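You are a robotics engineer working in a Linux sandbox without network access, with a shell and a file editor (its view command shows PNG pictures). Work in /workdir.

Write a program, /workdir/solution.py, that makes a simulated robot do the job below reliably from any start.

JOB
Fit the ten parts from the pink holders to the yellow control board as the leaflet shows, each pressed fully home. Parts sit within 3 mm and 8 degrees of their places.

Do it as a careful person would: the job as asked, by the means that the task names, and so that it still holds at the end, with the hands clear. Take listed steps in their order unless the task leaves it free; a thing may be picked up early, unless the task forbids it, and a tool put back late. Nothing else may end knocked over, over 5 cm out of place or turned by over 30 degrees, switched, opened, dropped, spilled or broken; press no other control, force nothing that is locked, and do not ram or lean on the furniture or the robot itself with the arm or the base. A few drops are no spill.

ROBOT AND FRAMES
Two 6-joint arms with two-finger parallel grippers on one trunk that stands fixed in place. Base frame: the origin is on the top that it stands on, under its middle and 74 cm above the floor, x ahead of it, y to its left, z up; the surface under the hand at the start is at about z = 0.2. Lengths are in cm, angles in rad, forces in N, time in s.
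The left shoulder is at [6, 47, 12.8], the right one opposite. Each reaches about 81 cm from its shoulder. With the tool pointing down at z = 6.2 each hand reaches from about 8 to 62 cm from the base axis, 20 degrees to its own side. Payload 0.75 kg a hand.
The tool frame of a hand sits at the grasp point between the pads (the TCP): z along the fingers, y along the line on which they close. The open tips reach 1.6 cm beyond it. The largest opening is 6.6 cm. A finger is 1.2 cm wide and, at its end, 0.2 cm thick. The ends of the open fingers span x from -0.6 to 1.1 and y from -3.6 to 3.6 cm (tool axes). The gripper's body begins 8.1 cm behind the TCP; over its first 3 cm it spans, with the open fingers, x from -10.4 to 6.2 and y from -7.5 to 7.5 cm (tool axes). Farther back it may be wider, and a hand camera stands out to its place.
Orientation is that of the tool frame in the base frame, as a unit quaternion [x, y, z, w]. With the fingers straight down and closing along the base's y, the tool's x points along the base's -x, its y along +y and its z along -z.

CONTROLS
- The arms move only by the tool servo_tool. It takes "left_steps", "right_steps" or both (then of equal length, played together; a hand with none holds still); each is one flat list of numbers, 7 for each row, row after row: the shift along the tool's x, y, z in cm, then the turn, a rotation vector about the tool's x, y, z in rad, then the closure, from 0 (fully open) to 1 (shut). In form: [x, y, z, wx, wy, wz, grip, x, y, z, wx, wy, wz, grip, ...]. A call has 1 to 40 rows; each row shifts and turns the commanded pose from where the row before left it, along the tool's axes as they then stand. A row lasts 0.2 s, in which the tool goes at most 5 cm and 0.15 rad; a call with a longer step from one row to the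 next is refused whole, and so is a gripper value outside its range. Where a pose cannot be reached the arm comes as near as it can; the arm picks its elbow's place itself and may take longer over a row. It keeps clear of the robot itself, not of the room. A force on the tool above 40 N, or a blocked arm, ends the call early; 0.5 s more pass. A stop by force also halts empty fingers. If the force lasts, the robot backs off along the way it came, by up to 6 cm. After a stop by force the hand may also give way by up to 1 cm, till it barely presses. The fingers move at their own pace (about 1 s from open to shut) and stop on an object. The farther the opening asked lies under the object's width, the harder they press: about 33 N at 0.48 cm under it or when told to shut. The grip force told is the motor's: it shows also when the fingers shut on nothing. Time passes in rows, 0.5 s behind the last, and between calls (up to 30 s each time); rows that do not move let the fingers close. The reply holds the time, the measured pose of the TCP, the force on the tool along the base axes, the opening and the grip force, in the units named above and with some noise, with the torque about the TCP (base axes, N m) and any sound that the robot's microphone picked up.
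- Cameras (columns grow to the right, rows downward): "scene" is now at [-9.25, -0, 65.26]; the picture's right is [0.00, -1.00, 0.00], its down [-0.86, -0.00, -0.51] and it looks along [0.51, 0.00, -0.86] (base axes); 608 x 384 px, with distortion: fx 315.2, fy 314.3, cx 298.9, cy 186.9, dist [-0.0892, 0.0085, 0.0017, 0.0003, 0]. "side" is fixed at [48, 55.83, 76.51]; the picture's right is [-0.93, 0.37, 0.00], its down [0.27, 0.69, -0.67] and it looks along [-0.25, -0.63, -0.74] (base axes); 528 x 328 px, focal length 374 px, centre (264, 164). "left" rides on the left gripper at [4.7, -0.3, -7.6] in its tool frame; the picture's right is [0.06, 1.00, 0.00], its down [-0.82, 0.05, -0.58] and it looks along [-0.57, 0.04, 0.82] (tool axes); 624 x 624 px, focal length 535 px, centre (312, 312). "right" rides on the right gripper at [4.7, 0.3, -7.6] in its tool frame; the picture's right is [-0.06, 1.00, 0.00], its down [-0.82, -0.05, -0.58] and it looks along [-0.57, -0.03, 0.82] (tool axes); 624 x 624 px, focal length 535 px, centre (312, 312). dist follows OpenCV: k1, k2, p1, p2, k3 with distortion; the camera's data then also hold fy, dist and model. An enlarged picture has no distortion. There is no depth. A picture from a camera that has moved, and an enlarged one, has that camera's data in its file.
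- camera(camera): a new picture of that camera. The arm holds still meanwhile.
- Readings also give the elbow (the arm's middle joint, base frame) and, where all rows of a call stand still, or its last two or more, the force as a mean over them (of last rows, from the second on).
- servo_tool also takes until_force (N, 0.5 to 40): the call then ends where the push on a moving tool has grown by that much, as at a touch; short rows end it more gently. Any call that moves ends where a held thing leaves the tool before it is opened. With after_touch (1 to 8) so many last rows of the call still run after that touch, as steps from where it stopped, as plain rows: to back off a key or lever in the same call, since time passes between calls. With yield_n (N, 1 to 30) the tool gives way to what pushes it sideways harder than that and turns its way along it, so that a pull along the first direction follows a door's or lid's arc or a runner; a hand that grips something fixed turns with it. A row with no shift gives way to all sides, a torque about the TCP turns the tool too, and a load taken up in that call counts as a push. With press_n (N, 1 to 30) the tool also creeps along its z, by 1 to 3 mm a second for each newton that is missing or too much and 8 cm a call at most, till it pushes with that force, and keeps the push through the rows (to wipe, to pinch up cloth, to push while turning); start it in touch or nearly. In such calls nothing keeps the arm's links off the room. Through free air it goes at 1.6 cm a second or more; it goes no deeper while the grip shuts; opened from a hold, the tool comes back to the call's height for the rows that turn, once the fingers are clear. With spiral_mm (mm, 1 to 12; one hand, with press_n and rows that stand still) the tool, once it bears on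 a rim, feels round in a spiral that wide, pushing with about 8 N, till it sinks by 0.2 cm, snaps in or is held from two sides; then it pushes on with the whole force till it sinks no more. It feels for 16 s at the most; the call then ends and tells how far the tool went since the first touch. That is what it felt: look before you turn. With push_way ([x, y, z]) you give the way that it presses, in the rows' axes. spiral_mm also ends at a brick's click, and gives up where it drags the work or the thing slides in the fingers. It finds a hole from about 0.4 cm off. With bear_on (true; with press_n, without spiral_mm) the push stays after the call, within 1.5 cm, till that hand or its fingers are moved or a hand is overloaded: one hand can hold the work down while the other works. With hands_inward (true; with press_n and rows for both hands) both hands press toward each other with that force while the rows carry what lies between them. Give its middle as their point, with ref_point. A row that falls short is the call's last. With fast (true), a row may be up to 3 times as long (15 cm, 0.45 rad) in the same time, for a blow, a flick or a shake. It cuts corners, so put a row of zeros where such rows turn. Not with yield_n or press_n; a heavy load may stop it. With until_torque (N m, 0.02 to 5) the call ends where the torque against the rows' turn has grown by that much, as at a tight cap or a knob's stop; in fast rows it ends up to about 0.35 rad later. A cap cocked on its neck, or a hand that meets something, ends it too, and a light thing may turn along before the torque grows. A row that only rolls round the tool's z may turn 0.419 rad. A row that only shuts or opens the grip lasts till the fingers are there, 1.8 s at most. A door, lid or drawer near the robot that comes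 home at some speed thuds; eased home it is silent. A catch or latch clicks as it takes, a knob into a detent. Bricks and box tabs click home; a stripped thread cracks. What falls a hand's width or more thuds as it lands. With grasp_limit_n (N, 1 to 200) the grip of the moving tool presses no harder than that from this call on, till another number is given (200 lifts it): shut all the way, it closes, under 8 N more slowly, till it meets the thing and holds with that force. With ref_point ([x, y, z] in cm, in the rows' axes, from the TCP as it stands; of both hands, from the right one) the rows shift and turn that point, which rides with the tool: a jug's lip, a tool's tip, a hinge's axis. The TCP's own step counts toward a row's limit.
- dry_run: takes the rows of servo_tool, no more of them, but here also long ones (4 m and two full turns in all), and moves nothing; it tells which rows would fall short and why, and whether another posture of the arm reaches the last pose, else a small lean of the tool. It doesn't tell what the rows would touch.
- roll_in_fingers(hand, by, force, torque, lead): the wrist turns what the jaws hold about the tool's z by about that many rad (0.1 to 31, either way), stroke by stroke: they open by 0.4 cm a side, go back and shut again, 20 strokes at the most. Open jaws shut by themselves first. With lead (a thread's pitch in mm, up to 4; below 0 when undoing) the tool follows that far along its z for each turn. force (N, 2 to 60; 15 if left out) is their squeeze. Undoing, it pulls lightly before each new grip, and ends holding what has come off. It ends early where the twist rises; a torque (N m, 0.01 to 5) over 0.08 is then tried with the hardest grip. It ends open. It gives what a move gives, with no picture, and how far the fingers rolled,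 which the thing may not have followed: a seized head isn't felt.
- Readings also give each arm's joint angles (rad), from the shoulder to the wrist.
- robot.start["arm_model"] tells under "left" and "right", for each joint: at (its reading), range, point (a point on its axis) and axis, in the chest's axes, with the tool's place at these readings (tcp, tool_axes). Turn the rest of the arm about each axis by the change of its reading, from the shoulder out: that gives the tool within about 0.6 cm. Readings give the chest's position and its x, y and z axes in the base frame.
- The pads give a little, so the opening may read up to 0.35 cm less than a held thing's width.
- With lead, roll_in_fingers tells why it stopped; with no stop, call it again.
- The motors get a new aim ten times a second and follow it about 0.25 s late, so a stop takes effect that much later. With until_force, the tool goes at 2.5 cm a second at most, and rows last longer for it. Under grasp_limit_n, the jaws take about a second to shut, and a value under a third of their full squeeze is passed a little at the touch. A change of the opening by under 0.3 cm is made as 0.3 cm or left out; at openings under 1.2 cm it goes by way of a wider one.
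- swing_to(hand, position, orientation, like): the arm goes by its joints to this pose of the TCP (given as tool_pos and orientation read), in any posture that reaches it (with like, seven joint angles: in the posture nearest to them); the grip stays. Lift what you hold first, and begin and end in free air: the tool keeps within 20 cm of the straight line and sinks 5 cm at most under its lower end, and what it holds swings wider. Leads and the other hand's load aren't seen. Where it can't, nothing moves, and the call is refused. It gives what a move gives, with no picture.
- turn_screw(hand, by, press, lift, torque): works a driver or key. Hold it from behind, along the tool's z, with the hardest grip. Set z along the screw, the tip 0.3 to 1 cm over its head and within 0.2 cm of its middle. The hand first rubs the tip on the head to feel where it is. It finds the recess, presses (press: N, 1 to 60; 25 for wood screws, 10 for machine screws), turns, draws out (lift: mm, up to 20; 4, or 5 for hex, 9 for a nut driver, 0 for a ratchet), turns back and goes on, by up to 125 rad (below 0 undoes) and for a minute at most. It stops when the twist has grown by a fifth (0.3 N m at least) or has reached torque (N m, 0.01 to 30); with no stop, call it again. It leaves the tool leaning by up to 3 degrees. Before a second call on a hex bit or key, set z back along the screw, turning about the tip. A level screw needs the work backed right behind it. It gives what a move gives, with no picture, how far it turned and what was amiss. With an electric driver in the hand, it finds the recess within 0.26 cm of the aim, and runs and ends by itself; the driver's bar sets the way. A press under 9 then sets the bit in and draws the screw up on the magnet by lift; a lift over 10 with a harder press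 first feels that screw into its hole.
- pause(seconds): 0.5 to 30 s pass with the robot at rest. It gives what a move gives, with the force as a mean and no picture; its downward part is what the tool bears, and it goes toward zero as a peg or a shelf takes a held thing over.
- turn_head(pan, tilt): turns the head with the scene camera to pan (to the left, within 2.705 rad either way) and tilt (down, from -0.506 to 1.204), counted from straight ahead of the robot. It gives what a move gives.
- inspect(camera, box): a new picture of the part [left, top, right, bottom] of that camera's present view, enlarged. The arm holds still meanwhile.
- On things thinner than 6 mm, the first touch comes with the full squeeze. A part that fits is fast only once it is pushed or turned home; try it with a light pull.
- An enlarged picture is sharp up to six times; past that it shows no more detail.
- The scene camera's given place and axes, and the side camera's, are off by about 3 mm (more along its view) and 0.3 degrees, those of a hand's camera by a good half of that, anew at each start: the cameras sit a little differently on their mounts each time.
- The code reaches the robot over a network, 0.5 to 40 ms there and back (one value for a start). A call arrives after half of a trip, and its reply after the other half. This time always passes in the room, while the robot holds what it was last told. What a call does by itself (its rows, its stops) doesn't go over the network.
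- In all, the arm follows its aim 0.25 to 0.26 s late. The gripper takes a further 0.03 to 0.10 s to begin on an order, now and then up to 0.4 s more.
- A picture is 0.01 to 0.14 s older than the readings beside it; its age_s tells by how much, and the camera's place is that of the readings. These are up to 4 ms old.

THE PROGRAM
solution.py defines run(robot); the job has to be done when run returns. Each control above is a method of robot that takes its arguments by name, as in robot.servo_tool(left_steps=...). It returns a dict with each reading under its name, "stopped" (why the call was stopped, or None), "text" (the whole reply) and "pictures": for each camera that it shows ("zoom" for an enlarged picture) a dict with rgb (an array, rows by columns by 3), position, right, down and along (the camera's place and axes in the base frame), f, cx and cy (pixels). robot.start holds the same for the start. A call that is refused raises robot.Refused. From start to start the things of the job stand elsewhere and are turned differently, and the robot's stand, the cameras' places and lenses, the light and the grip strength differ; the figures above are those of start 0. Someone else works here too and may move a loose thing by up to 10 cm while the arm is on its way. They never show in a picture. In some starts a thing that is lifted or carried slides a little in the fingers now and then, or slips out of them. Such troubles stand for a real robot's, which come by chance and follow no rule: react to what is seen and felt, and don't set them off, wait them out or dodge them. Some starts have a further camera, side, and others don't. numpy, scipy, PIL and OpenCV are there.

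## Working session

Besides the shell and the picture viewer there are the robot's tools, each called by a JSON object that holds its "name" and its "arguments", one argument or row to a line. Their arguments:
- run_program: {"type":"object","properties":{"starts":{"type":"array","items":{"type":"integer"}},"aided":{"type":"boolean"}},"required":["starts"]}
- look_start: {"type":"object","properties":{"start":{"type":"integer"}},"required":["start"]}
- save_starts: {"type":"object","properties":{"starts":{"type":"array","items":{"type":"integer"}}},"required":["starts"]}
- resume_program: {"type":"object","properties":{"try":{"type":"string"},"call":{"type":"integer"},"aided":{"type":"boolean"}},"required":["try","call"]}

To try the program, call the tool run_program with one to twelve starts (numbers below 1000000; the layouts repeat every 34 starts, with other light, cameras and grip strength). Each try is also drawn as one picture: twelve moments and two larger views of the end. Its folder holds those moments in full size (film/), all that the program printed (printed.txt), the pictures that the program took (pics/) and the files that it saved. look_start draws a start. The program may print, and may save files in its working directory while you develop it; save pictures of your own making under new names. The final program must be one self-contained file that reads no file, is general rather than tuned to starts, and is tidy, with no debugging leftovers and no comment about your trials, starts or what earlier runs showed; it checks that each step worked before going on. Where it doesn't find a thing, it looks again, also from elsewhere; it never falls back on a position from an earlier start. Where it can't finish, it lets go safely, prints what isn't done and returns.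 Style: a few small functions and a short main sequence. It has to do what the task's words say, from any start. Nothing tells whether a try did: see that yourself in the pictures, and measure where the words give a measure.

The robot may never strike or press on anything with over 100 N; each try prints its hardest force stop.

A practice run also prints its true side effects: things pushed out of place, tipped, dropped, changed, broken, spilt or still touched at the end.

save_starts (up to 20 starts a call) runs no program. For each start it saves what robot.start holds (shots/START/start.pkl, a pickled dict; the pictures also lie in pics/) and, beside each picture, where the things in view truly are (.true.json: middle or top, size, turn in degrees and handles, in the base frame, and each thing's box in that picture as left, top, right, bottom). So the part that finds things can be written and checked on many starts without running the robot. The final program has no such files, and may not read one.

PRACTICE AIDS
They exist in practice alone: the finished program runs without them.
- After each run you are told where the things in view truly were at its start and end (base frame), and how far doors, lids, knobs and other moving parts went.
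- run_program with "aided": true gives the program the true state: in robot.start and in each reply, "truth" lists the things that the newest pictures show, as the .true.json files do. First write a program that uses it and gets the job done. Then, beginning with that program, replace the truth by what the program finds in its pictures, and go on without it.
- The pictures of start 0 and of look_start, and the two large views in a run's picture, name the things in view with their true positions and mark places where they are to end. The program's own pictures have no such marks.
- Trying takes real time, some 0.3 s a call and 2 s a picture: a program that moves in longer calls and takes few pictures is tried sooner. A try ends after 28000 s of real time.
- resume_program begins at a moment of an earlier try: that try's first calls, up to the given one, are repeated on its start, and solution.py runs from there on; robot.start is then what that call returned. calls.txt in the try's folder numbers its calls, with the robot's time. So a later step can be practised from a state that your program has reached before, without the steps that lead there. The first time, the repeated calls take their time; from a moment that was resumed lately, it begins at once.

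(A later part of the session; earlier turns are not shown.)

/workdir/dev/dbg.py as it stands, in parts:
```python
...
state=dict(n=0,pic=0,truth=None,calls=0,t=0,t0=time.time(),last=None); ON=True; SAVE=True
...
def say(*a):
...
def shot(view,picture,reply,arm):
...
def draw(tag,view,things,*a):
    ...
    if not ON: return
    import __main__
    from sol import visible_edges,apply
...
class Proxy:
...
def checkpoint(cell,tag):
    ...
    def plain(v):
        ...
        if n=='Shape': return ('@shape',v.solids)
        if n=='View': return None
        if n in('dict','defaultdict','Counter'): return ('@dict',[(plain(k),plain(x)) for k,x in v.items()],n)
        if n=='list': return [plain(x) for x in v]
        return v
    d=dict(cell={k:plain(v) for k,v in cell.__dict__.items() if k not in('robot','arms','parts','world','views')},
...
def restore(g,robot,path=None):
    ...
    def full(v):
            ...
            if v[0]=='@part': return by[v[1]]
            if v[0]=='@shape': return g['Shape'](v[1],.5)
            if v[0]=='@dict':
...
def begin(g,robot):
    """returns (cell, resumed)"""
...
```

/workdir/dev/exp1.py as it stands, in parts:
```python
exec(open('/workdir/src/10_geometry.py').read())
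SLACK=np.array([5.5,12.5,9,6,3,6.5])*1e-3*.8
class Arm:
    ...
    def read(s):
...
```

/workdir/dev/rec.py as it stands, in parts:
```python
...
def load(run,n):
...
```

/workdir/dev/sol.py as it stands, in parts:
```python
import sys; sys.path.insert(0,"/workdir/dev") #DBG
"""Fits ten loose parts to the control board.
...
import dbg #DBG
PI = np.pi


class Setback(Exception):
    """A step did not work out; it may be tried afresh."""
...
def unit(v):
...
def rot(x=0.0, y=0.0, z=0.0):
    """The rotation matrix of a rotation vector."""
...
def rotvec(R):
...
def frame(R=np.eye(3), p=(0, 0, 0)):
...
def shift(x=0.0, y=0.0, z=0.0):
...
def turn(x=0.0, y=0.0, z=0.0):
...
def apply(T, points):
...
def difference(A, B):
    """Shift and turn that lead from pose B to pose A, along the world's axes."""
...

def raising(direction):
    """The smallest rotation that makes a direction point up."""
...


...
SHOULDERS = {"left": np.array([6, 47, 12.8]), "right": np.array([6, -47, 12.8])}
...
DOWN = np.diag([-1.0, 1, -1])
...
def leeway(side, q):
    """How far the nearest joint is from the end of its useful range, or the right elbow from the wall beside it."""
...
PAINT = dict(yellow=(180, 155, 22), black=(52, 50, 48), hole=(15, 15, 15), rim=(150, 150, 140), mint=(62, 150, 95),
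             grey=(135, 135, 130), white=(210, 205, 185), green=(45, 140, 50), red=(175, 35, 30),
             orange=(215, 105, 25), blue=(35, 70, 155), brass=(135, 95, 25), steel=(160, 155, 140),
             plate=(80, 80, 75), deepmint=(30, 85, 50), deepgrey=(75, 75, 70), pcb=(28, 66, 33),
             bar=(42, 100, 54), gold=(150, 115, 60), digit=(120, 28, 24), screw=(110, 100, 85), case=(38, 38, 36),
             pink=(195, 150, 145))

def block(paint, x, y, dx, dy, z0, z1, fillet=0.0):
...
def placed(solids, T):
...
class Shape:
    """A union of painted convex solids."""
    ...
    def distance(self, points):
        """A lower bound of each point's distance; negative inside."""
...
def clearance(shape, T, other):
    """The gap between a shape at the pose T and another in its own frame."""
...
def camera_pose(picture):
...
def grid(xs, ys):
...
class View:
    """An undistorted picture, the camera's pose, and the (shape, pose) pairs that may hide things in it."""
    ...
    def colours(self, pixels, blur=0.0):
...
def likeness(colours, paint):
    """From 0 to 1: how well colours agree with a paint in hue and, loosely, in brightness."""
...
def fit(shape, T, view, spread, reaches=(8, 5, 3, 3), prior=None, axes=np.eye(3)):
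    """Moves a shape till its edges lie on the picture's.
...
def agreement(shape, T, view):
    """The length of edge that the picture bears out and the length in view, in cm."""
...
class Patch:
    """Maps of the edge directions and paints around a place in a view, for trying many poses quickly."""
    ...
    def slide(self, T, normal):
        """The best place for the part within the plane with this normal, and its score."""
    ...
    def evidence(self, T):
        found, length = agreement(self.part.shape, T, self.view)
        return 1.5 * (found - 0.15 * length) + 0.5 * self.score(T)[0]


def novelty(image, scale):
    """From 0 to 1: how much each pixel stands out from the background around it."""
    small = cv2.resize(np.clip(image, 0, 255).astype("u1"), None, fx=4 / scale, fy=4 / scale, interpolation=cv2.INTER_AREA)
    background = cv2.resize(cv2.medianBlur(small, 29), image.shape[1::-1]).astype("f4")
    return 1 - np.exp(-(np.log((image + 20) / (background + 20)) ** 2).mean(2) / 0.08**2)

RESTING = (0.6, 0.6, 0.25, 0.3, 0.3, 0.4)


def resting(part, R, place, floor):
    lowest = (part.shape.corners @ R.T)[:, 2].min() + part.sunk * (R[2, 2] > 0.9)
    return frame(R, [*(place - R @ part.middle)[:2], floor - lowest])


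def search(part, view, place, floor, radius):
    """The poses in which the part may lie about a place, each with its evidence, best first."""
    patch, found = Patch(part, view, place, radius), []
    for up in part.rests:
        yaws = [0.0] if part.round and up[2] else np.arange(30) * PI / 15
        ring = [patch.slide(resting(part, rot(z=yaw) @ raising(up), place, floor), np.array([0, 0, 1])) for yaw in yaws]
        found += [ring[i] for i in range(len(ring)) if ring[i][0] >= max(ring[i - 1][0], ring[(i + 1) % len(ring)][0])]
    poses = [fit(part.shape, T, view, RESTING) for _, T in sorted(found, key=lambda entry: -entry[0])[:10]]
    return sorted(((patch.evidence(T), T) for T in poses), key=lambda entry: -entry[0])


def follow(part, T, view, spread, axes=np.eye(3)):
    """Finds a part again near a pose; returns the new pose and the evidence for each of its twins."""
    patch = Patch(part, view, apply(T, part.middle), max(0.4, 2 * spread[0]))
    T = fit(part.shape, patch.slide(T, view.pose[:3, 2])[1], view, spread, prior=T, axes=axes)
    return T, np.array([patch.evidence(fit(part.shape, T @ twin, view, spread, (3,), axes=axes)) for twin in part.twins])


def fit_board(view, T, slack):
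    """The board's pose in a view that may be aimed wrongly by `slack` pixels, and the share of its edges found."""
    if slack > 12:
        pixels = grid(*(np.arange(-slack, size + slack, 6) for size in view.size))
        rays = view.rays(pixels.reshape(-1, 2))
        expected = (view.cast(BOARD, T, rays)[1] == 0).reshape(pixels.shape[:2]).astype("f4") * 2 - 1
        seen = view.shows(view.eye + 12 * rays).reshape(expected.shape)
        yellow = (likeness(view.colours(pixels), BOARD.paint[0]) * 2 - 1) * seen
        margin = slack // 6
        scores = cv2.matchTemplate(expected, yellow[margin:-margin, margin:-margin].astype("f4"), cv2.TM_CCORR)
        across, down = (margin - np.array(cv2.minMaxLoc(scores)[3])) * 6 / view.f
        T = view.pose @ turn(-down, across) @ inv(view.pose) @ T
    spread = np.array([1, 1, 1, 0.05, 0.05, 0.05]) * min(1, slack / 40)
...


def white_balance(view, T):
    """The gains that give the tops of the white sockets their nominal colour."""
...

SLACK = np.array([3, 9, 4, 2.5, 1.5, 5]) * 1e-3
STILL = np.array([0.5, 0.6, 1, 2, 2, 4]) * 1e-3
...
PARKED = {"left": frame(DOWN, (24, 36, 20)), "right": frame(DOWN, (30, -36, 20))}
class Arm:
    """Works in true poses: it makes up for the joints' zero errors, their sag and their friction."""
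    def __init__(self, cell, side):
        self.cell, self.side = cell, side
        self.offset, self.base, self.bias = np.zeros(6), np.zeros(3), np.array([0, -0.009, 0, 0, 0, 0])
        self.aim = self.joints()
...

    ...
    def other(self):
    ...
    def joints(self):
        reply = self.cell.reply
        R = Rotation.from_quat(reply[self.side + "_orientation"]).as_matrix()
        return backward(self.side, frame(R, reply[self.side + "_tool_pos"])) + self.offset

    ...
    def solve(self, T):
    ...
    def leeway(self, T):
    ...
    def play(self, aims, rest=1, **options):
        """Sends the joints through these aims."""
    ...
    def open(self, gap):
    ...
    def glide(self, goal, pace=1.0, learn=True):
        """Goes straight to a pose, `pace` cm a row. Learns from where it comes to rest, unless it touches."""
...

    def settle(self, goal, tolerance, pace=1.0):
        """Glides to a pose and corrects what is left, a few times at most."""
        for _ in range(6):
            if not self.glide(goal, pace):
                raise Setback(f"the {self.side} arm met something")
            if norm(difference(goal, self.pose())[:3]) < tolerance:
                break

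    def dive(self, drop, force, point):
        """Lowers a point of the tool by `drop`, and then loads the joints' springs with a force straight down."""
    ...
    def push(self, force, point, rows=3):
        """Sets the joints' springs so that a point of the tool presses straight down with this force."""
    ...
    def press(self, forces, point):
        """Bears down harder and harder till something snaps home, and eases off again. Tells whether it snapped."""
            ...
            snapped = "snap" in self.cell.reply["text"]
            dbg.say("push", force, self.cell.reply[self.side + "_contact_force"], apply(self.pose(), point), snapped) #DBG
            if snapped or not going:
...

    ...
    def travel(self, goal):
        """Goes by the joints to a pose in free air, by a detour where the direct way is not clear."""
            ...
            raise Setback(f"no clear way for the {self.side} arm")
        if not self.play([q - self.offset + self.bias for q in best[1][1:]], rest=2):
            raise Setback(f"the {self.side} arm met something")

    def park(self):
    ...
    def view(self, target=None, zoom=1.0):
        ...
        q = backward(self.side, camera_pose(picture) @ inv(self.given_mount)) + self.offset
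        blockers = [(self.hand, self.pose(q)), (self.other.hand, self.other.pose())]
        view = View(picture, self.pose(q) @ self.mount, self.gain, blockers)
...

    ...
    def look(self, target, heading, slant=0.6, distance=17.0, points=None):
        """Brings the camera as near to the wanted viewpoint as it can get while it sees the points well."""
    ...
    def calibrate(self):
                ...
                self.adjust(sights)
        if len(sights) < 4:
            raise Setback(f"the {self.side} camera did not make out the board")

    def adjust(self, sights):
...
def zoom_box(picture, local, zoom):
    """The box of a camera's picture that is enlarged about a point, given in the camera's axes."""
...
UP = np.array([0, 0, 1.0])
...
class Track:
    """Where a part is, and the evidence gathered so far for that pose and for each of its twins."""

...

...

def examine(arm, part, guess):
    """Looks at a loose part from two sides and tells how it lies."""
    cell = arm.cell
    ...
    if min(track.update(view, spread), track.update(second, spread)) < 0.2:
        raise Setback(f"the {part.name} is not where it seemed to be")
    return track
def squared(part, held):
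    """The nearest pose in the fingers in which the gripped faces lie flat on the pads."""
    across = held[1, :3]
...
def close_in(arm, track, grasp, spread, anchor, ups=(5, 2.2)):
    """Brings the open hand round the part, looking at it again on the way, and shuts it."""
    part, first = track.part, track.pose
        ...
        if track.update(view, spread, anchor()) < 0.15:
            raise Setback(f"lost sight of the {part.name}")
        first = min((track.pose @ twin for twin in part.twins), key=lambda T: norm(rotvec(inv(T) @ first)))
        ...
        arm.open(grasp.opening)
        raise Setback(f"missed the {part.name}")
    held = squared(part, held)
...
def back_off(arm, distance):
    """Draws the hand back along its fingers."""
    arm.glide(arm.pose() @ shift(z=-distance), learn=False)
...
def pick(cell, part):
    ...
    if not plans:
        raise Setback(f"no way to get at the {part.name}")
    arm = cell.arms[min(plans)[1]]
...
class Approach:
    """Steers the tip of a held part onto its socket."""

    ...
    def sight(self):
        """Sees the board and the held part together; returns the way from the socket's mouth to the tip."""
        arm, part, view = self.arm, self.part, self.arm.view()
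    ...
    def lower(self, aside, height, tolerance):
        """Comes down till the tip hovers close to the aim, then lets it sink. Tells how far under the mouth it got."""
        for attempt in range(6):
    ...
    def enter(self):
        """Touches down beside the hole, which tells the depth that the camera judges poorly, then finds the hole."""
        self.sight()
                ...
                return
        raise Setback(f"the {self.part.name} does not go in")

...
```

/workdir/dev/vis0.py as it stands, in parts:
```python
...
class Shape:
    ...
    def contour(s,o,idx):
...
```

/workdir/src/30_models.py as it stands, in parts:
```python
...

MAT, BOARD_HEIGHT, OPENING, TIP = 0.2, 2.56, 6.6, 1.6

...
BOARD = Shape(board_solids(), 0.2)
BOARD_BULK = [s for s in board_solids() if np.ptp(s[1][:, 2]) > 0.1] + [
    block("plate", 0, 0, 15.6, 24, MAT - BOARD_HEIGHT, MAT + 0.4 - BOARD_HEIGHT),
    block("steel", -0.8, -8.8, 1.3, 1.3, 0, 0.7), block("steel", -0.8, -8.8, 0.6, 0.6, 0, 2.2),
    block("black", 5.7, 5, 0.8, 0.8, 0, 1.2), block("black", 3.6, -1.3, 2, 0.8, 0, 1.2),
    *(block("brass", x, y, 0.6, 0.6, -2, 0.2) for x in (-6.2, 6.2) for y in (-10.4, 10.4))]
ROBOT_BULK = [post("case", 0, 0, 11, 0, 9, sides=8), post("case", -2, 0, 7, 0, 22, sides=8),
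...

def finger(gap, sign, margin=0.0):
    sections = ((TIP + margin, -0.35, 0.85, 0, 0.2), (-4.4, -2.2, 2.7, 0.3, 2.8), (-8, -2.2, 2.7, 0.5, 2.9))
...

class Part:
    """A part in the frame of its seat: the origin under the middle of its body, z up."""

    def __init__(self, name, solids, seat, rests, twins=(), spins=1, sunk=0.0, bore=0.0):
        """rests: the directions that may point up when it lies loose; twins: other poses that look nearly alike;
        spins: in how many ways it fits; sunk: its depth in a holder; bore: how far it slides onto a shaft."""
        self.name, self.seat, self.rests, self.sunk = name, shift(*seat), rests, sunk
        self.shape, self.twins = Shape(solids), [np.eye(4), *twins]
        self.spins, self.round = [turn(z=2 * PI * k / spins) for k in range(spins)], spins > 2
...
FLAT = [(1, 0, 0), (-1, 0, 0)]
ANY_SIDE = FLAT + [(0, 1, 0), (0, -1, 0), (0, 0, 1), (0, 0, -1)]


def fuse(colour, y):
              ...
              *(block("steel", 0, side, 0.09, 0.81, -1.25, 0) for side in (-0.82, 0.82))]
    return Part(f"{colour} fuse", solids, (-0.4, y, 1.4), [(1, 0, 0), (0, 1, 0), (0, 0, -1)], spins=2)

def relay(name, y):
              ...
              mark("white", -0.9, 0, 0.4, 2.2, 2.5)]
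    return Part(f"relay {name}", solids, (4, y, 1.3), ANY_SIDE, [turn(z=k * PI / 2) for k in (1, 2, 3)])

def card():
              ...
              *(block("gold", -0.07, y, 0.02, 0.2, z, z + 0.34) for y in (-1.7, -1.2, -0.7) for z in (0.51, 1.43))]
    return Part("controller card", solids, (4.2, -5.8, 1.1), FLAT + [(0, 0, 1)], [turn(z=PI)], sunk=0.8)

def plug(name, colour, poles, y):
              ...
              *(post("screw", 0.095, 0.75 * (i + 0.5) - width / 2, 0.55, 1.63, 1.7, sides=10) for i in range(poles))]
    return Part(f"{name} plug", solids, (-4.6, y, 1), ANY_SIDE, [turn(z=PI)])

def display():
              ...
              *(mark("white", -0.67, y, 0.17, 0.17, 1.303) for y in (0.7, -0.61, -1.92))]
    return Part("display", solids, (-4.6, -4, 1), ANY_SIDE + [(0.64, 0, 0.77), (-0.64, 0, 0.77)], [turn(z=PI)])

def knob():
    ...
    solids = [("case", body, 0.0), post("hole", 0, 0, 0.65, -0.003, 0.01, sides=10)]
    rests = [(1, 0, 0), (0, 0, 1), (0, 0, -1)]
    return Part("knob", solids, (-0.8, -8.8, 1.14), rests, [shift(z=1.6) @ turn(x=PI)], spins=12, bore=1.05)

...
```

View /workdir/tmp/a.png

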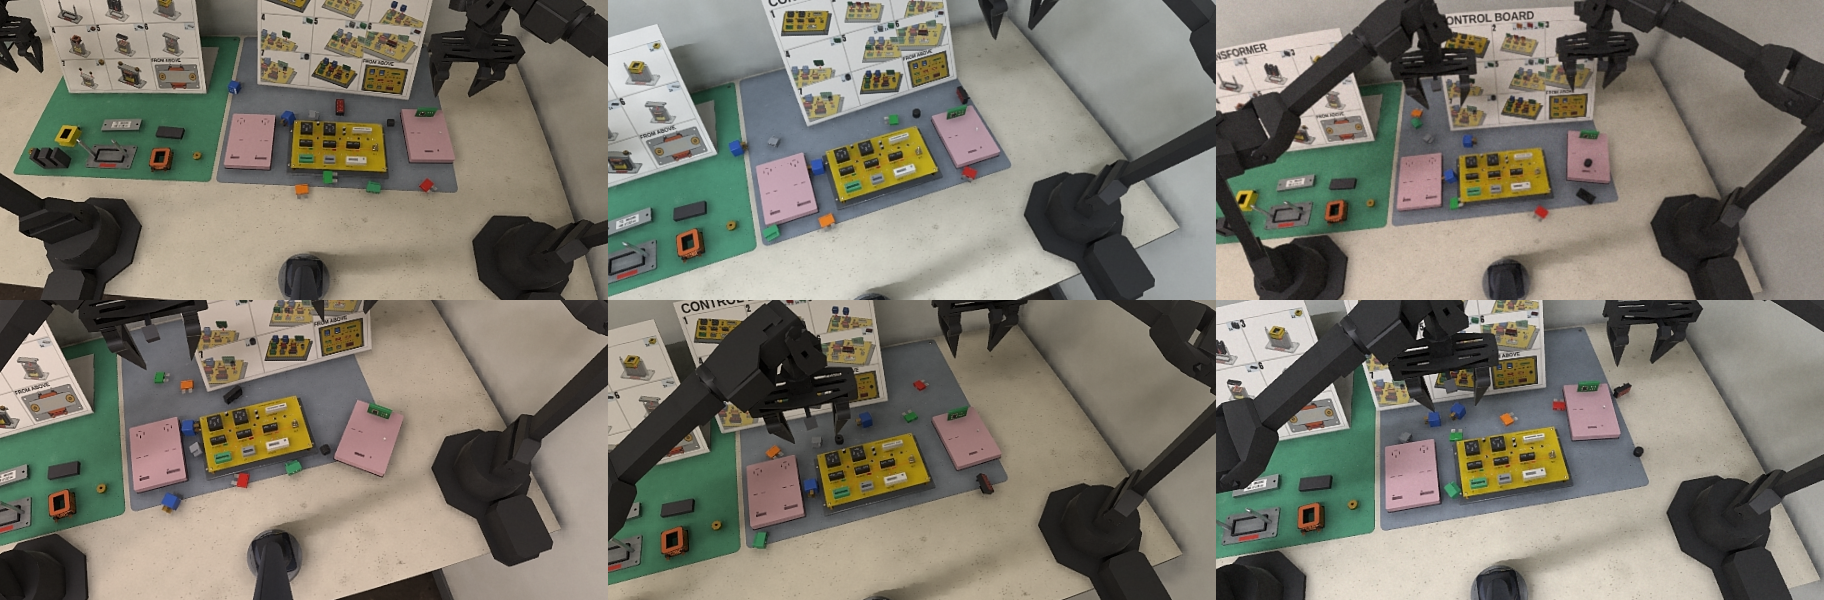

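```bash
cd /workdir; mkdir -p old; cp -r src old/src_ctx4; python3 - <<'EOF'
s=open('src/30_models.py').read()
s=s.replace('MAT, BOARD_HEIGHT, OPENING, TIP = 0.2, 2.56, 6.6, 1.6','MAT, HOLDER_HEIGHT, BOARD_HEIGHT, OPENING, TIP = 0.2, 2.0, 2.56, 6.6, 1.6')
a=s.index('def finger('); b=s.index('class Part:')
s=s[:a]+'''def finger(gap, sign):
    sections = ((TIP, -0.35, 0.85, 0, 0.2), (-4.4, -2.2, 2.7, 0.3, 2.8), (-8, -2.2, 2.7, 0.5, 2.9))
    return "case", np.array([[x, sign * (gap / 2 + y), z] for z, x0, x1, y0, y1 in sections
                             for x in (x0, x1) for y in (y0, y1)]), 0.0


@functools.lru_cache(None)
def hand_shape(gap, whole=True):
    body = [block("case", 0, 0, 6, 15, -11, -8.1), block("case", 4.6, 0, 3.2, 1.8, -11, -7.7),
            block("case", -7.3, 0, 8.8, 4.6, -13.4, -8.4), block("case", 0, 0, 7, 7, -23, -11)]
    return Shape([finger(gap, 1), finger(gap, -1)] + body * whole, 0.5)


'''+s[b:]
s=s.replace('''ANY_SIDE = FLAT + [(0, 1, 0), (0, -1, 0), (0, 0, 1), (0, 0, -1)]
''','''ANY_SIDE = FLAT + [(0, 1, 0), (0, -1, 0), (0, 0, 1), (0, 0, -1)]
ASKEW = [up for up in itertools.product((-1, 0, 1), repeat=3) if np.abs(up).sum() > 1]
''')
s=s.replace('''    return Part(f"{colour} fuse", solids, (-0.4, y, 1.4), [(1, 0, 0), (0, 1, 0), (0, 0, -1)], spins=2)''','''    return Part(f"{colour} fuse", solids, (-0.4, y, 1.4), [(1, 0, 0), (0, 1, 0), (0, 0, -1)], spins=2)''')
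open('src/30_models.py','w').write(s)

s=open('src/10_geometry.py').read()
s=s.replace('''def raising(direction):''','''def on_ray(eye, point, height):
    """Where the line of sight through a point reaches a height."""
    return eye + (point - eye) * (height - eye[2]) / np.minimum(point[..., 2:] - eye[2], -3)


def raising(direction):''')
s=s.replace("PI = np.pi\n","PI, UP = np.pi, np.array([0, 0, 1.0])\n")
open('src/10_geometry.py','w').write(s)

s=open('src/40_vision.py').read()
s=s.replace('''        return 1.5 * (found - 0.15 * length) + 0.5 * self.score(T)[0]

''','''        return 1.5 * (found - 0.15 * length) + 0.5 * self.score(T)[0]

    def quality(self, T):
        """The evidence for each cm of edge in view: about 0.2 to 0.8 where the pose is right, else under 0.05."""
        return self.evidence(T) / max(5.0, agreement(self.part.shape, T, self.view)[1])

''')
a=s.index('RESTING = '); b=s.index('def fit_board(')
s=s[:a]+'''def resting(part, R, place, floor):
    lowest = (part.shape.corners @ R.T)[:, 2].min() + part.sunk * (R[2, 2] > 0.9)
    return frame(R, [*(place - R @ part.middle)[:2], floor - lowest])


def floors(world, eye, place):
    """The heights of the surfaces on which a thing that is seen toward a place may rest."""
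    return [MAT] + [floor for floor in (HOLDER_HEIGHT, BOARD_HEIGHT) if world.distance(np.array(
        [[*on_ray(eye, place, floor + z)[:2], floor - 0.08] for z in (0.5, 1.1, 1.7)])).min() < 0]


def search(part, view, place, world, ups):
    """The poses in which the part may lie toward a place, as (evidence, quality, pose), best first."""
    found, body = [], part.shape.corners[part.shape.corners[:, 2] > 0.3]
    for floor in floors(world, view.eye, place):
        spot, peaks = on_ray(view.eye, place, floor + 1), []
        patch = Patch(part, view, spot, 1.8)
        for up in ups:
            yaws = [0.0] if part.round and not any(up[:2]) else np.arange(30) * PI / 15
            ring = [patch.slide(resting(part, rot(z=yaw) @ raising(up), spot, floor), UP) for yaw in yaws]
            peaks += [ring[i] for i in range(len(ring)) if ring[i][0] >= max(ring[i - 1][0], ring[(i + 1) % len(ring)][0])]
        for _, T in sorted(peaks, key=lambda peak: -peak[0])[:10]:
            T = fit(part.shape, T, view, (0.6, 0.6, 0.25, 0.3, 0.3, 0.4), (12, 8, 5, 3, 3) if ups is ASKEW else (8, 5, 3, 3))
            buried = max(0, -0.2 - world.distance(apply(T, body)).min())
            found.append((patch.evidence(T) - 6 * buried, patch.quality(T), T))
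    return sorted(found, key=lambda entry: -entry[0])


def follow(part, T, view, spread, axes=np.eye(3)):
    """Finds a part again near a pose; returns the new pose and the patch of the view around it."""
    patch = Patch(part, view, apply(T, part.middle), max(0.4, 2 * spread[0]))
    return fit(part.shape, patch.slide(T, view.pose[:3, 2])[1], view, spread, prior=T, axes=axes), patch


'''+s[b:]
open('src/40_vision.py','w').write(s)

s=open('src/50_arm.py').read()
s=s.replace("self.offset, self.base, self.bias = np.zeros(6), np.zeros(3), np.array([0, -0.009, 0, 0, 0, 0])","self.offset, self.base, self.bias = np.zeros(6), np.zeros(3), SAG")
s=s.replace("SLACK = np.array","SAG = np.array([0, -12, 0, 0, 0, 0]) * 1e-3\nSLACK = np.array")
s=s.replace('''    def settle(self, goal, tolerance, pace=1.0):
        """Glides to a pose and corrects what is left, a few times at most."""
        for _ in range(6):
            if not self.glide(goal, pace):
                raise Setback(f"the {self.side} arm met something")
            if norm(difference(goal, self.pose())[:3]) < tolerance:
                break
''','''    def settle(self, goal, tolerance, pace=1.0):
        """Glides to a pose and corrects what is left, a few times at most."""
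        for attempt in range(4):
            moved, error = self.glide(goal, pace), norm(difference(goal, self.pose())[:3])
            if not moved or (attempt > 1 and error > 0.6):
                raise Setback(f"the {self.side} arm met something")
            if error < tolerance * (1 + attempt / 4):
                break
''')
s=s.replace('''        if not self.play([q - self.offset + self.bias for q in best[1][1:]], rest=2):
            raise Setback(f"the {self.side} arm met something")
''','''        arrived = self.play([q - self.offset + self.bias for q in best[1][1:]], rest=2)
        if not arrived or np.abs(self.joints() - best[1][-1]).max() > 0.07:
            dbg.say("OFF", (self.joints() - best[1][-1]) * 1e3) #DBG
            self.aim = self.joints() - self.offset + SAG * arrived
            raise Setback(f"the {self.side} arm was held up")
''')
s=s.replace("blockers = [(self.hand, self.pose(q)), (self.other.hand, self.other.pose())]","blockers = [(hand_shape(round(self.gap, 1), False), self.pose(q)), (self.other.hand, self.other.pose())]")
s=s.replace('''        if len(sights) < 4:
            raise Setback(f"the {self.side} camera did not make out the board")
''','''        self.park()
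        if len(sights) < 4:
            raise Setback(f"the {self.side} camera did not make out the board")
''')
s=s.replace("    return Part","    return Part")
open('src/50_arm.py','w').write(s)
EOF
cat > src/60_cell.py <<'EOF'
# ---------------------------------------------------------------- the table as the cameras see it

MAP_SCALE = 6
MAP = grid(np.arange(5, 64, 1 / MAP_SCALE), np.arange(-50, 46, 1 / MAP_SCALE))
Sighting = collections.namedtuple("Sighting", "evidence quality pose part place")


class Chart:
    """The table as from above, at one height, pieced together from views that share an eye."""

    def __init__(self, views, height):
        self.eye, self.height = views[0].eye, height
        points = np.dstack([MAP, np.full(MAP.shape[:2], height)])
        self.image = np.zeros(points.shape, "f4")
        for view in views:
            pixels = view.pixels(points)
            self.image[view.inside(pixels)] = view.colours(pixels)[view.inside(pixels)]

    def cover(self, solids):
        """The cells in which these solids, or nothing at all, appear."""
        mask = (self.image.sum(2) == 0).astype("u1")
        for _, corners, _ in solids:
            cells = (on_ray(self.eye, corners, self.height)[:, :2] - MAP[0, 0]) * MAP_SCALE
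            cv2.fillConvexPoly(mask, cv2.convexHull(cells.round().astype("i4")), 1)
        return cv2.dilate(mask, np.ones((3, 3)))

    def outlines(self, mask, least):
        """The outlines, in cm, of a mask's regions that are larger than `least`."""
        contours = cv2.findContours(mask.astype("u1"), cv2.RETR_EXTERNAL, cv2.CHAIN_APPROX_SIMPLE)[0]
        return [(MAP[0, 0] + contour[:, 0] / MAP_SCALE).astype("f4") for contour in contours
                if cv2.contourArea(contour) > least * MAP_SCALE**2]

    def candidates(self, part, solids, count):
        """The places, likeliest first, at which something of the part's colour stands out that is none of the solids."""
        paints = part.shape.paint[:2 if part.name == "display" else 1]
        alike = [solid for solid in solids if solid[0] == "paper" or likeness(np.array(PAINT[solid[0]]), paints[0]) > 0.3]
        like = np.max([likeness(self.image, paint) for paint in paints], axis=0)
        like *= novelty(self.image, MAP_SCALE) * (1 - self.cover(alike))
        score = cv2.GaussianBlur(like, (0, 0), 0.7 * MAP_SCALE) - cv2.blur(like, (7 * MAP_SCALE,) * 2)
        places, least = [], max(0.05, score.max() / 5)
        while len(places) < count and score.max() > least:
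            column, row = cv2.minMaxLoc(score)[3]
            places.append(np.array([*MAP[row, column], self.height]))
            cv2.circle(score, (column, row), int(2.5 * MAP_SCALE), 0, -1)
        return places


def find_holders(views):
    chart, solids = Chart(views, HOLDER_HEIGHT), []
    red, green, blue = chart.image.transpose(2, 0, 1)
    for outline in chart.outlines((red > 1.17 * green) & (blue > 0.85 * green) & (red < 1.7 * green) & (red > 90), 80):
        centre, size, angle = cv2.minAreaRect(outline)
        T = frame(rot(z=np.radians(angle) + PI / 2 * (size[1] > size[0])), [centre[0] + 0.3, centre[1], MAT])
        view = min(views, key=lambda view: norm(view.pixels(T[:3, 3]) - view.size / 2))
        T = fit(HOLDER, T, view, (1, 1, 0.02, 0.003, 0.003, 0.1), (12, 8, 5, 3))
        dbg.say("holder", T[:3, 3], np.degrees(rotvec(T)[2]), size) #DBG
        solids += placed(HOLDER.solids, T)
    return solids


def find_leaflets(views, board):
    """Wedges that lean back from the long edges, behind the board, at which paper meets the darker mats."""
    light = Chart(views, MAT).image.min(2)
    before = np.roll(cv2.dilate(light, np.ones((1, 11))), 7, axis=1)
    step = np.clip(np.roll(cv2.blur(light, (3, 1)), -3, axis=1) - before, 0, 40) - 14
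    step = np.where(before > 0, step, 0) - 50 * (MAP[..., 0] < board[0, 3] + 13).astype("f4")
    solids = []
    for _ in range(2):
        options = []
        for slope in np.arange(-0.16, 0.17, 0.02):
            sheared = cv2.remap(step, ((MAP - MAP[0, 0] + MAP[..., ::-1] * [slope, 0]) * MAP_SCALE).astype("f4"), None, cv2.INTER_LINEAR)
            sums = cv2.blur(np.pad(sheared, ((18 * MAP_SCALE,) * 2, (0, 0))), (1, 42 * MAP_SCALE), borderType=cv2.BORDER_CONSTANT)
            _, best, _, cell = cv2.minMaxLoc(sums)
            options.append((best, slope, *MAP[0, 0] + np.array(cell) / MAP_SCALE - [0, 18]))
        best, slope, x, middle = max(options)
        dbg.say("leaflet", best, x + slope * middle, middle, np.degrees(slope)) #DBG
        if best > 2:
            solids.append(("paper", np.array([[x + slope * y + back, y, z] for y in (middle - 21.7, middle + 21.7)
                                              for back, z in ((0, 0), (12, 27), (21, 0))]), 0.0))
            step[np.abs(MAP[..., 1] - middle) < 22] = -14
    return solids


def find_bystanders(views):
    """Prisms round the things on the green mat, which belong to another job."""
    chart = Chart(views, 0.8)
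    red, green, blue = chart.image.transpose(2, 0, 1)
    bare = (green > 1.35 * red) & (green > 1.1 * blue)
    inside = np.zeros(bare.shape, "u1")
    for outline in chart.outlines(bare, 150):
        cv2.fillConvexPoly(inside, cv2.convexHull(((outline - MAP[0, 0]) * MAP_SCALE).astype("i4")), 1)
    things = cv2.morphologyEx(cv2.erode(inside, np.ones((7, 7))) & ~bare, cv2.MORPH_OPEN, np.ones((5, 5)))
    return [("paper", np.array([[*corner, z] for corner in cv2.boxPoints(cv2.minAreaRect(outline)) for z in (0, 2.4)]), 0.0)
            for outline in chart.outlines(things, 1.5)]


class Cell:
    """The robot and what is known of the table."""

    def __init__(self, robot, parts):
        self.robot, self.reply, self.parts = robot, robot.start, parts
        self.board, self.correction, self.gain = None, np.eye(4), np.ones(3)
        self.scenery, self.bystanders, self.loose, self.fitted = [], [], {}, []
        self.sightings, self.mistakes = [], []
        self.arms = {side: Arm(self, side) for side in SHOULDERS}
        self.rebuild()

    def rebuild(self):
        """Gathers all that is in the way."""
        self.fixed = ROBOT_BULK + self.scenery + (placed(BOARD_BULK, self.board) if self.board is not None else [])
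        for part in self.fitted:
            self.fixed += placed(part.bulk, self.board @ part.seat)
        loose = [solid for part, T in self.loose.items() for solid in placed(part.bulk, T)]
        self.world = Shape(self.fixed + self.bystanders + loose, 0.7)

    def view(self, target, zoom):
        local = apply(inv(self.correction @ camera_pose(self.overview)), target)
        reply = self.robot.inspect(camera="scene", box=zoom_box(self.overview, local, zoom))
        picture = reply["pictures"]["zoom"]
        view = View(picture, self.correction @ camera_pose(picture), self.gain)
        dbg.shot(view, picture, reply, None) #DBG
        return view

    def photograph(self):
        """Views of the whole table, with both arms out of the way."""
        for arm in self.arms.values():
            arm.park()
        return [self.view(np.array([x, y, 0]), 2.3) for x in (18, 44) for y in (-24, 20)]

    def find_board(self):
        self.reply = self.robot.turn_head(pan=0.0, tilt=1.0)
        self.overview = self.robot.camera(camera="scene")["pictures"]["scene"]
        chart = Chart(self.photograph(), BOARD_HEIGHT)
        yellow = (chart.image[..., :2].min(2) > 2 * chart.image[..., 2] + 15).astype("f4")
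        column, row = cv2.minMaxLoc(cv2.blur(yellow, (14 * MAP_SCALE, 22 * MAP_SCALE)))[3]
        T = shift(*MAP[row, column], BOARD_HEIGHT)
        for _ in range(2):
            view = self.view(T[:3, 3], 4)
            T, share = fit_board(view, T, 48)
            self.gain = self.gain * white_balance(view, T)
        dbg.draw("board", view, [(BOARD, T)], share, self.gain, T[:3, 3]) #DBG
        if share < 0.25:
            raise Setback("the control board is not to be seen")
        self.board = frame(rot(z=rotvec(T)[2]), on_ray(view.eye, T[:3, 3], BOARD_HEIGHT))
        self.correction = self.board @ inv(T) @ self.correction
        self.survey()

    def survey(self):
        """Takes new pictures of the table. Each thing on it is put down as the part that explains it best."""
        views = self.photograph()
        self.scenery, self.bystanders, self.loose = find_holders(views) + find_leaflets(views, self.board), [], {}
        self.rebuild()
        chart = Chart(views, 1.2)
        self.sightings = sorted((self.sight(part, place) for part in self.parts if part not in self.fitted
                                 for place in chart.candidates(part, self.fixed, 5)), key=lambda seen: -seen.evidence)
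        taken = []
        for seen in self.sightings:
            place = apply(seen.pose, seen.part.middle)
            if seen.quality > 0.05 and seen.part not in self.loose and not self.mistaken(seen.part, place) and all(
                    norm(place - other) > 1.5 for other in taken):
                self.loose[seen.part] = seen.pose
                taken.append(place)
        self.bystanders = [solid for solid in find_bystanders(views)
                           if all(norm(solid[1].mean(0) - place) > 2.5 for place in taken)]
        self.rebuild()
        dbg.stock(self, chart) #DBG

    def sight(self, part, place):
        """How the part would lie if it were the thing at this place; known already where nothing has moved."""
        for seen in self.sightings:
            if seen.part is part and norm(seen.place - place) < 0.3:
                return seen
        view = self.view(place, 6)
        view.blockers = [(self.world, np.eye(4))]
        seen = Sighting(*search(part, view, place, self.world, part.rests)[0], part, place)
        dbg.draw("sighting " + part.name, view, [(part.shape, seen.pose)], seen.evidence, seen.quality, place, dbg.error(view, part, seen.pose)) #DBG
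        return seen

    def mistaken(self, part, place):
        """Whether a closer look has shown that the part is not at this place."""
        return any(other is part and norm((place - spot)[:2]) < 1.2 for other, spot in self.mistakes)

    def nearest_arm(self, place):
        return min(self.arms.values(), key=lambda arm: norm(place - SHOULDERS[arm.side]))


EOF
cat > src/70_plans.py <<'EOF'
# ---------------------------------------------------------------- choosing grasps and poses

Grasp = collections.namedtuple("Grasp", "cost tool width opening")
Meeting = collections.namedtuple("Meeting", "cost grasp pose")
BY_THE_TABLE = 8.0


def grasps(part, toward, limit):
    """Ways to pinch the part, cheapest first, with the tool at most `limit` off a direction in the part's frame."""
    half, found = part.body / 2, []
    sides = [(spin[:3, 0], part.body[0]) for spin in part.spins] if part.round else [
        (sign * axis, width) for axis, width in zip(np.eye(3)[:2], part.body) for sign in (1, -1)]
    for closing, width in sides + [(sign * UP, 2 * (part.body[2] - part.middle[2])) for sign in (1, -1)]:
        if abs(closing @ toward) > np.sin(min(limit, 0.7)):
            continue
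        centre = part.middle if closing[2] else half[2] * UP
        face = face_points(part, closing)
        straight = unit(toward - closing * (closing @ toward))
        for tilt in np.arange(-4, 5) * 0.2:
            approach = rot(*closing * tilt) @ straight
            off = np.arccos(np.clip(approach @ toward, -1, 1))
            if off > limit:
                continue
            R = np.c_[np.cross(closing, approach), closing, approach]
            deep, wide = [np.min(half / (np.abs(R[:, k]) + 1e-6)) for k in (2, 0)]
            for depth, aside in itertools.product({min(deep - short, 2 - deep) for short in (0.1, 0.22, 0.35, 0.55, 0.8, 1.2)}, (0, -0.45, 0.45)):
                across, behind = np.abs(face @ R[:, 0] - aside * wide), depth - face @ approach
                area = 0.01 * np.count_nonzero((behind > 0) & (across < 0.6 + 0.3 * behind)) * (1 + part.round)
                cost = 2.5 * abs(closing[2]) + 1.2 * off + 1.5 * max(0, 1.2 - area) + 0.2 * (deep - depth) + abs(aside)
                tool = frame(R, centre + (depth - TIP) * approach + (aside * wide - 0.25) * R[:, 0])
                found += [Grasp(cost + extra, tool, width, round(min(width + spare, OPENING), 1))
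                          for spare, extra in ((1.4, 0), (0.7, 0.5)) if area > 0.3]
    return sorted(found, key=lambda grasp: grasp.cost)


def face_points(part, closing):
    """Points, a millimetre apart and counted from its middle, of the face on which a pad can bear."""
    first = np.array([1.0, 0, 0]) if closing[2] else UP
    axes = np.array([first, np.cross(closing, first)])
    half = np.abs(axes) @ part.body / 2 - 0.08
    if part.round:
        half = np.array([half[0] * (0.7 if closing[2] else 1), 0.7 if closing[2] else 0.3])
    return grid(*(np.arange(0.05 - extent, extent, 0.1) for extent in half)).reshape(-1, 2) @ axes


def strain(arm, T, margin=0.0):
    """The cost of an awkward posture."""
    q = arm.solve(T) - arm.offset
    room = leeway(arm.side, q)
    return np.inf if room < 0.02 + margin else 4 * max(0, 0.15 - room) + 3 * max(0, 0.85 - q[2]) + 2 * max(0, 0.6 - q[4])


def tightness(gap, least, ample):
    """The cost of passing this close."""
    return np.inf if gap < least else 1.5 * max(0, ample - gap) / (ample - least)


def plan_insertion(arm, part, tool, width, margin=0.0):
    """The cost of seating the part with this grasp, and the seat, in the turn that suits best."""
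    best, slant = (np.inf, None), np.arccos(np.clip(-tool[2, 2], -1, 1))
    lever = norm(apply(tool, [0.25, 0, 1.0])[:2])
    for spin in part.spins if slant < 0.7 - margin else ():
        seat = arm.cell.board @ part.seat @ spin
        T = seat @ tool
        facing_out = unit(part.seat[:2, 3] + [0.01, 0]) @ -T[:2, 0]
        cost = 1.5 * slant + lever + strain(arm, T, margin) + strain(arm, shift(z=4) @ T, margin) + 0.2 * (1 + facing_out)
        if cost < best[0]:
            cost += tightness(clearance(hand_shape(round(width + 0.8, 1)), T, arm.cell.world), margin - 0.03, 0.45)
            best = (cost, seat) if cost < best[0] else best
    return best


def receiving_grasps(arm, part):
    """The grasps from above with which this arm can seat the part, cheapest first."""
    found = [grasp._replace(cost=grasp.cost + plan_insertion(arm, part, grasp.tool, grasp.width, 0.08)[0])
             for grasp in grasps(part, -UP, 0.45) if norm(apply(grasp.tool, [0.25, 0, 1.0])[:2]) < 0.4]
    return sorted((grasp for grasp in found if grasp.cost < np.inf), key=lambda grasp: grasp.cost)


def plan_meeting(giver, tool, width, offers, margin=0.0):
    """The taker's grasp and the part's pose for handing it over low above the free table, or None."""
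    taker, hand, usable = giver.other, hand_shape(round(width, 1)), []
    for offer in offers:
        if len(usable) < 4 or offer.cost < sorted(grasp.cost for grasp in usable)[3]:
            gap = min(clearance(hand_shape(offer.opening), inv(tool) @ offer.tool @ shift(z=-back), hand) for back in (0, 1.5))
            usable += [offer._replace(cost=offer.cost + tightness(gap, 0.03, 0.4))] * bool(gap > 0.03 + 2 * margin)
    inward, options = -np.sign(SHOULDERS[giver.side][1]) * PI / 2, []
    for offer in sorted(usable, key=lambda grasp: grasp.cost)[:4]:
        for swing, slant, roll in itertools.product((-1, -0.6, 0, 0.6, 1), (0.45, 0.8, 1.15, 1.5), np.arange(12) * PI / 6):
            R = rot(z=inward + swing) @ rot(y=PI - slant) @ rot(z=roll) @ tool[:3, :3].T
            facing = R @ offer.tool[:3, 2]
            if facing[2] < 0.15 and facing[1] * inward < 0.1:
                for x, z in ((15, 9), (17, 14), (22, 18)):
                    T = frame(R, (x, 0, z))
                    cost = offer.cost + 0.08 * z + strain(giver, T @ tool, margin) + strain(taker, T @ offer.tool, margin)
                    options += [Meeting(cost, offer, T)] * bool(cost < np.inf)
    for meeting in sorted(options, key=lambda option: option.cost)[:60]:
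        poses = [(arm, meeting.pose @ grip @ shift(z=-back))
                 for arm, grip in ((giver, tool), (taker, meeting.grasp.tool)) for back in (0, 5)]
        if all(arm.leeway(T) > 0.03 + margin and apply(T, hand.corners)[:, 2].min() > 3
               and clearance(hand, T, arm.cell.world) > 2 for arm, T in poses):
            return meeting
    return None


def plan_pick(arm, part, T):
    """The best grasp of a loose part, or None; its cost counts the whole way to the socket."""
    floor = np.clip(apply(T, part.shape.corners)[:, 2].min(), MAT - 0.4, MAT)
    offers, options = None, []
    for grasp in grasps(part, T[:3, :3].T @ -UP, 0.85):
        if len(options) >= 80 or (options and grasp.cost > min(option.cost for option in options) + 2):
            break
        tool, hand = T @ grasp.tool, hand_shape(grasp.opening)
        cost = grasp.cost + tightness(apply(tool, hand.corners)[:, 2].min() - floor, 0.04, 0.05)
        cost += cost < np.inf and strain(arm, tool) + strain(arm, tool @ shift(z=-5))
        if cost < np.inf:
            gap = min(clearance(hand, tool @ shift(z=-back), arm.cell.world) for back in (0, 1.5, 4))
            cost += tightness(gap, -0.1, 0.5) + 20 * max(0, 0.12 - gap)
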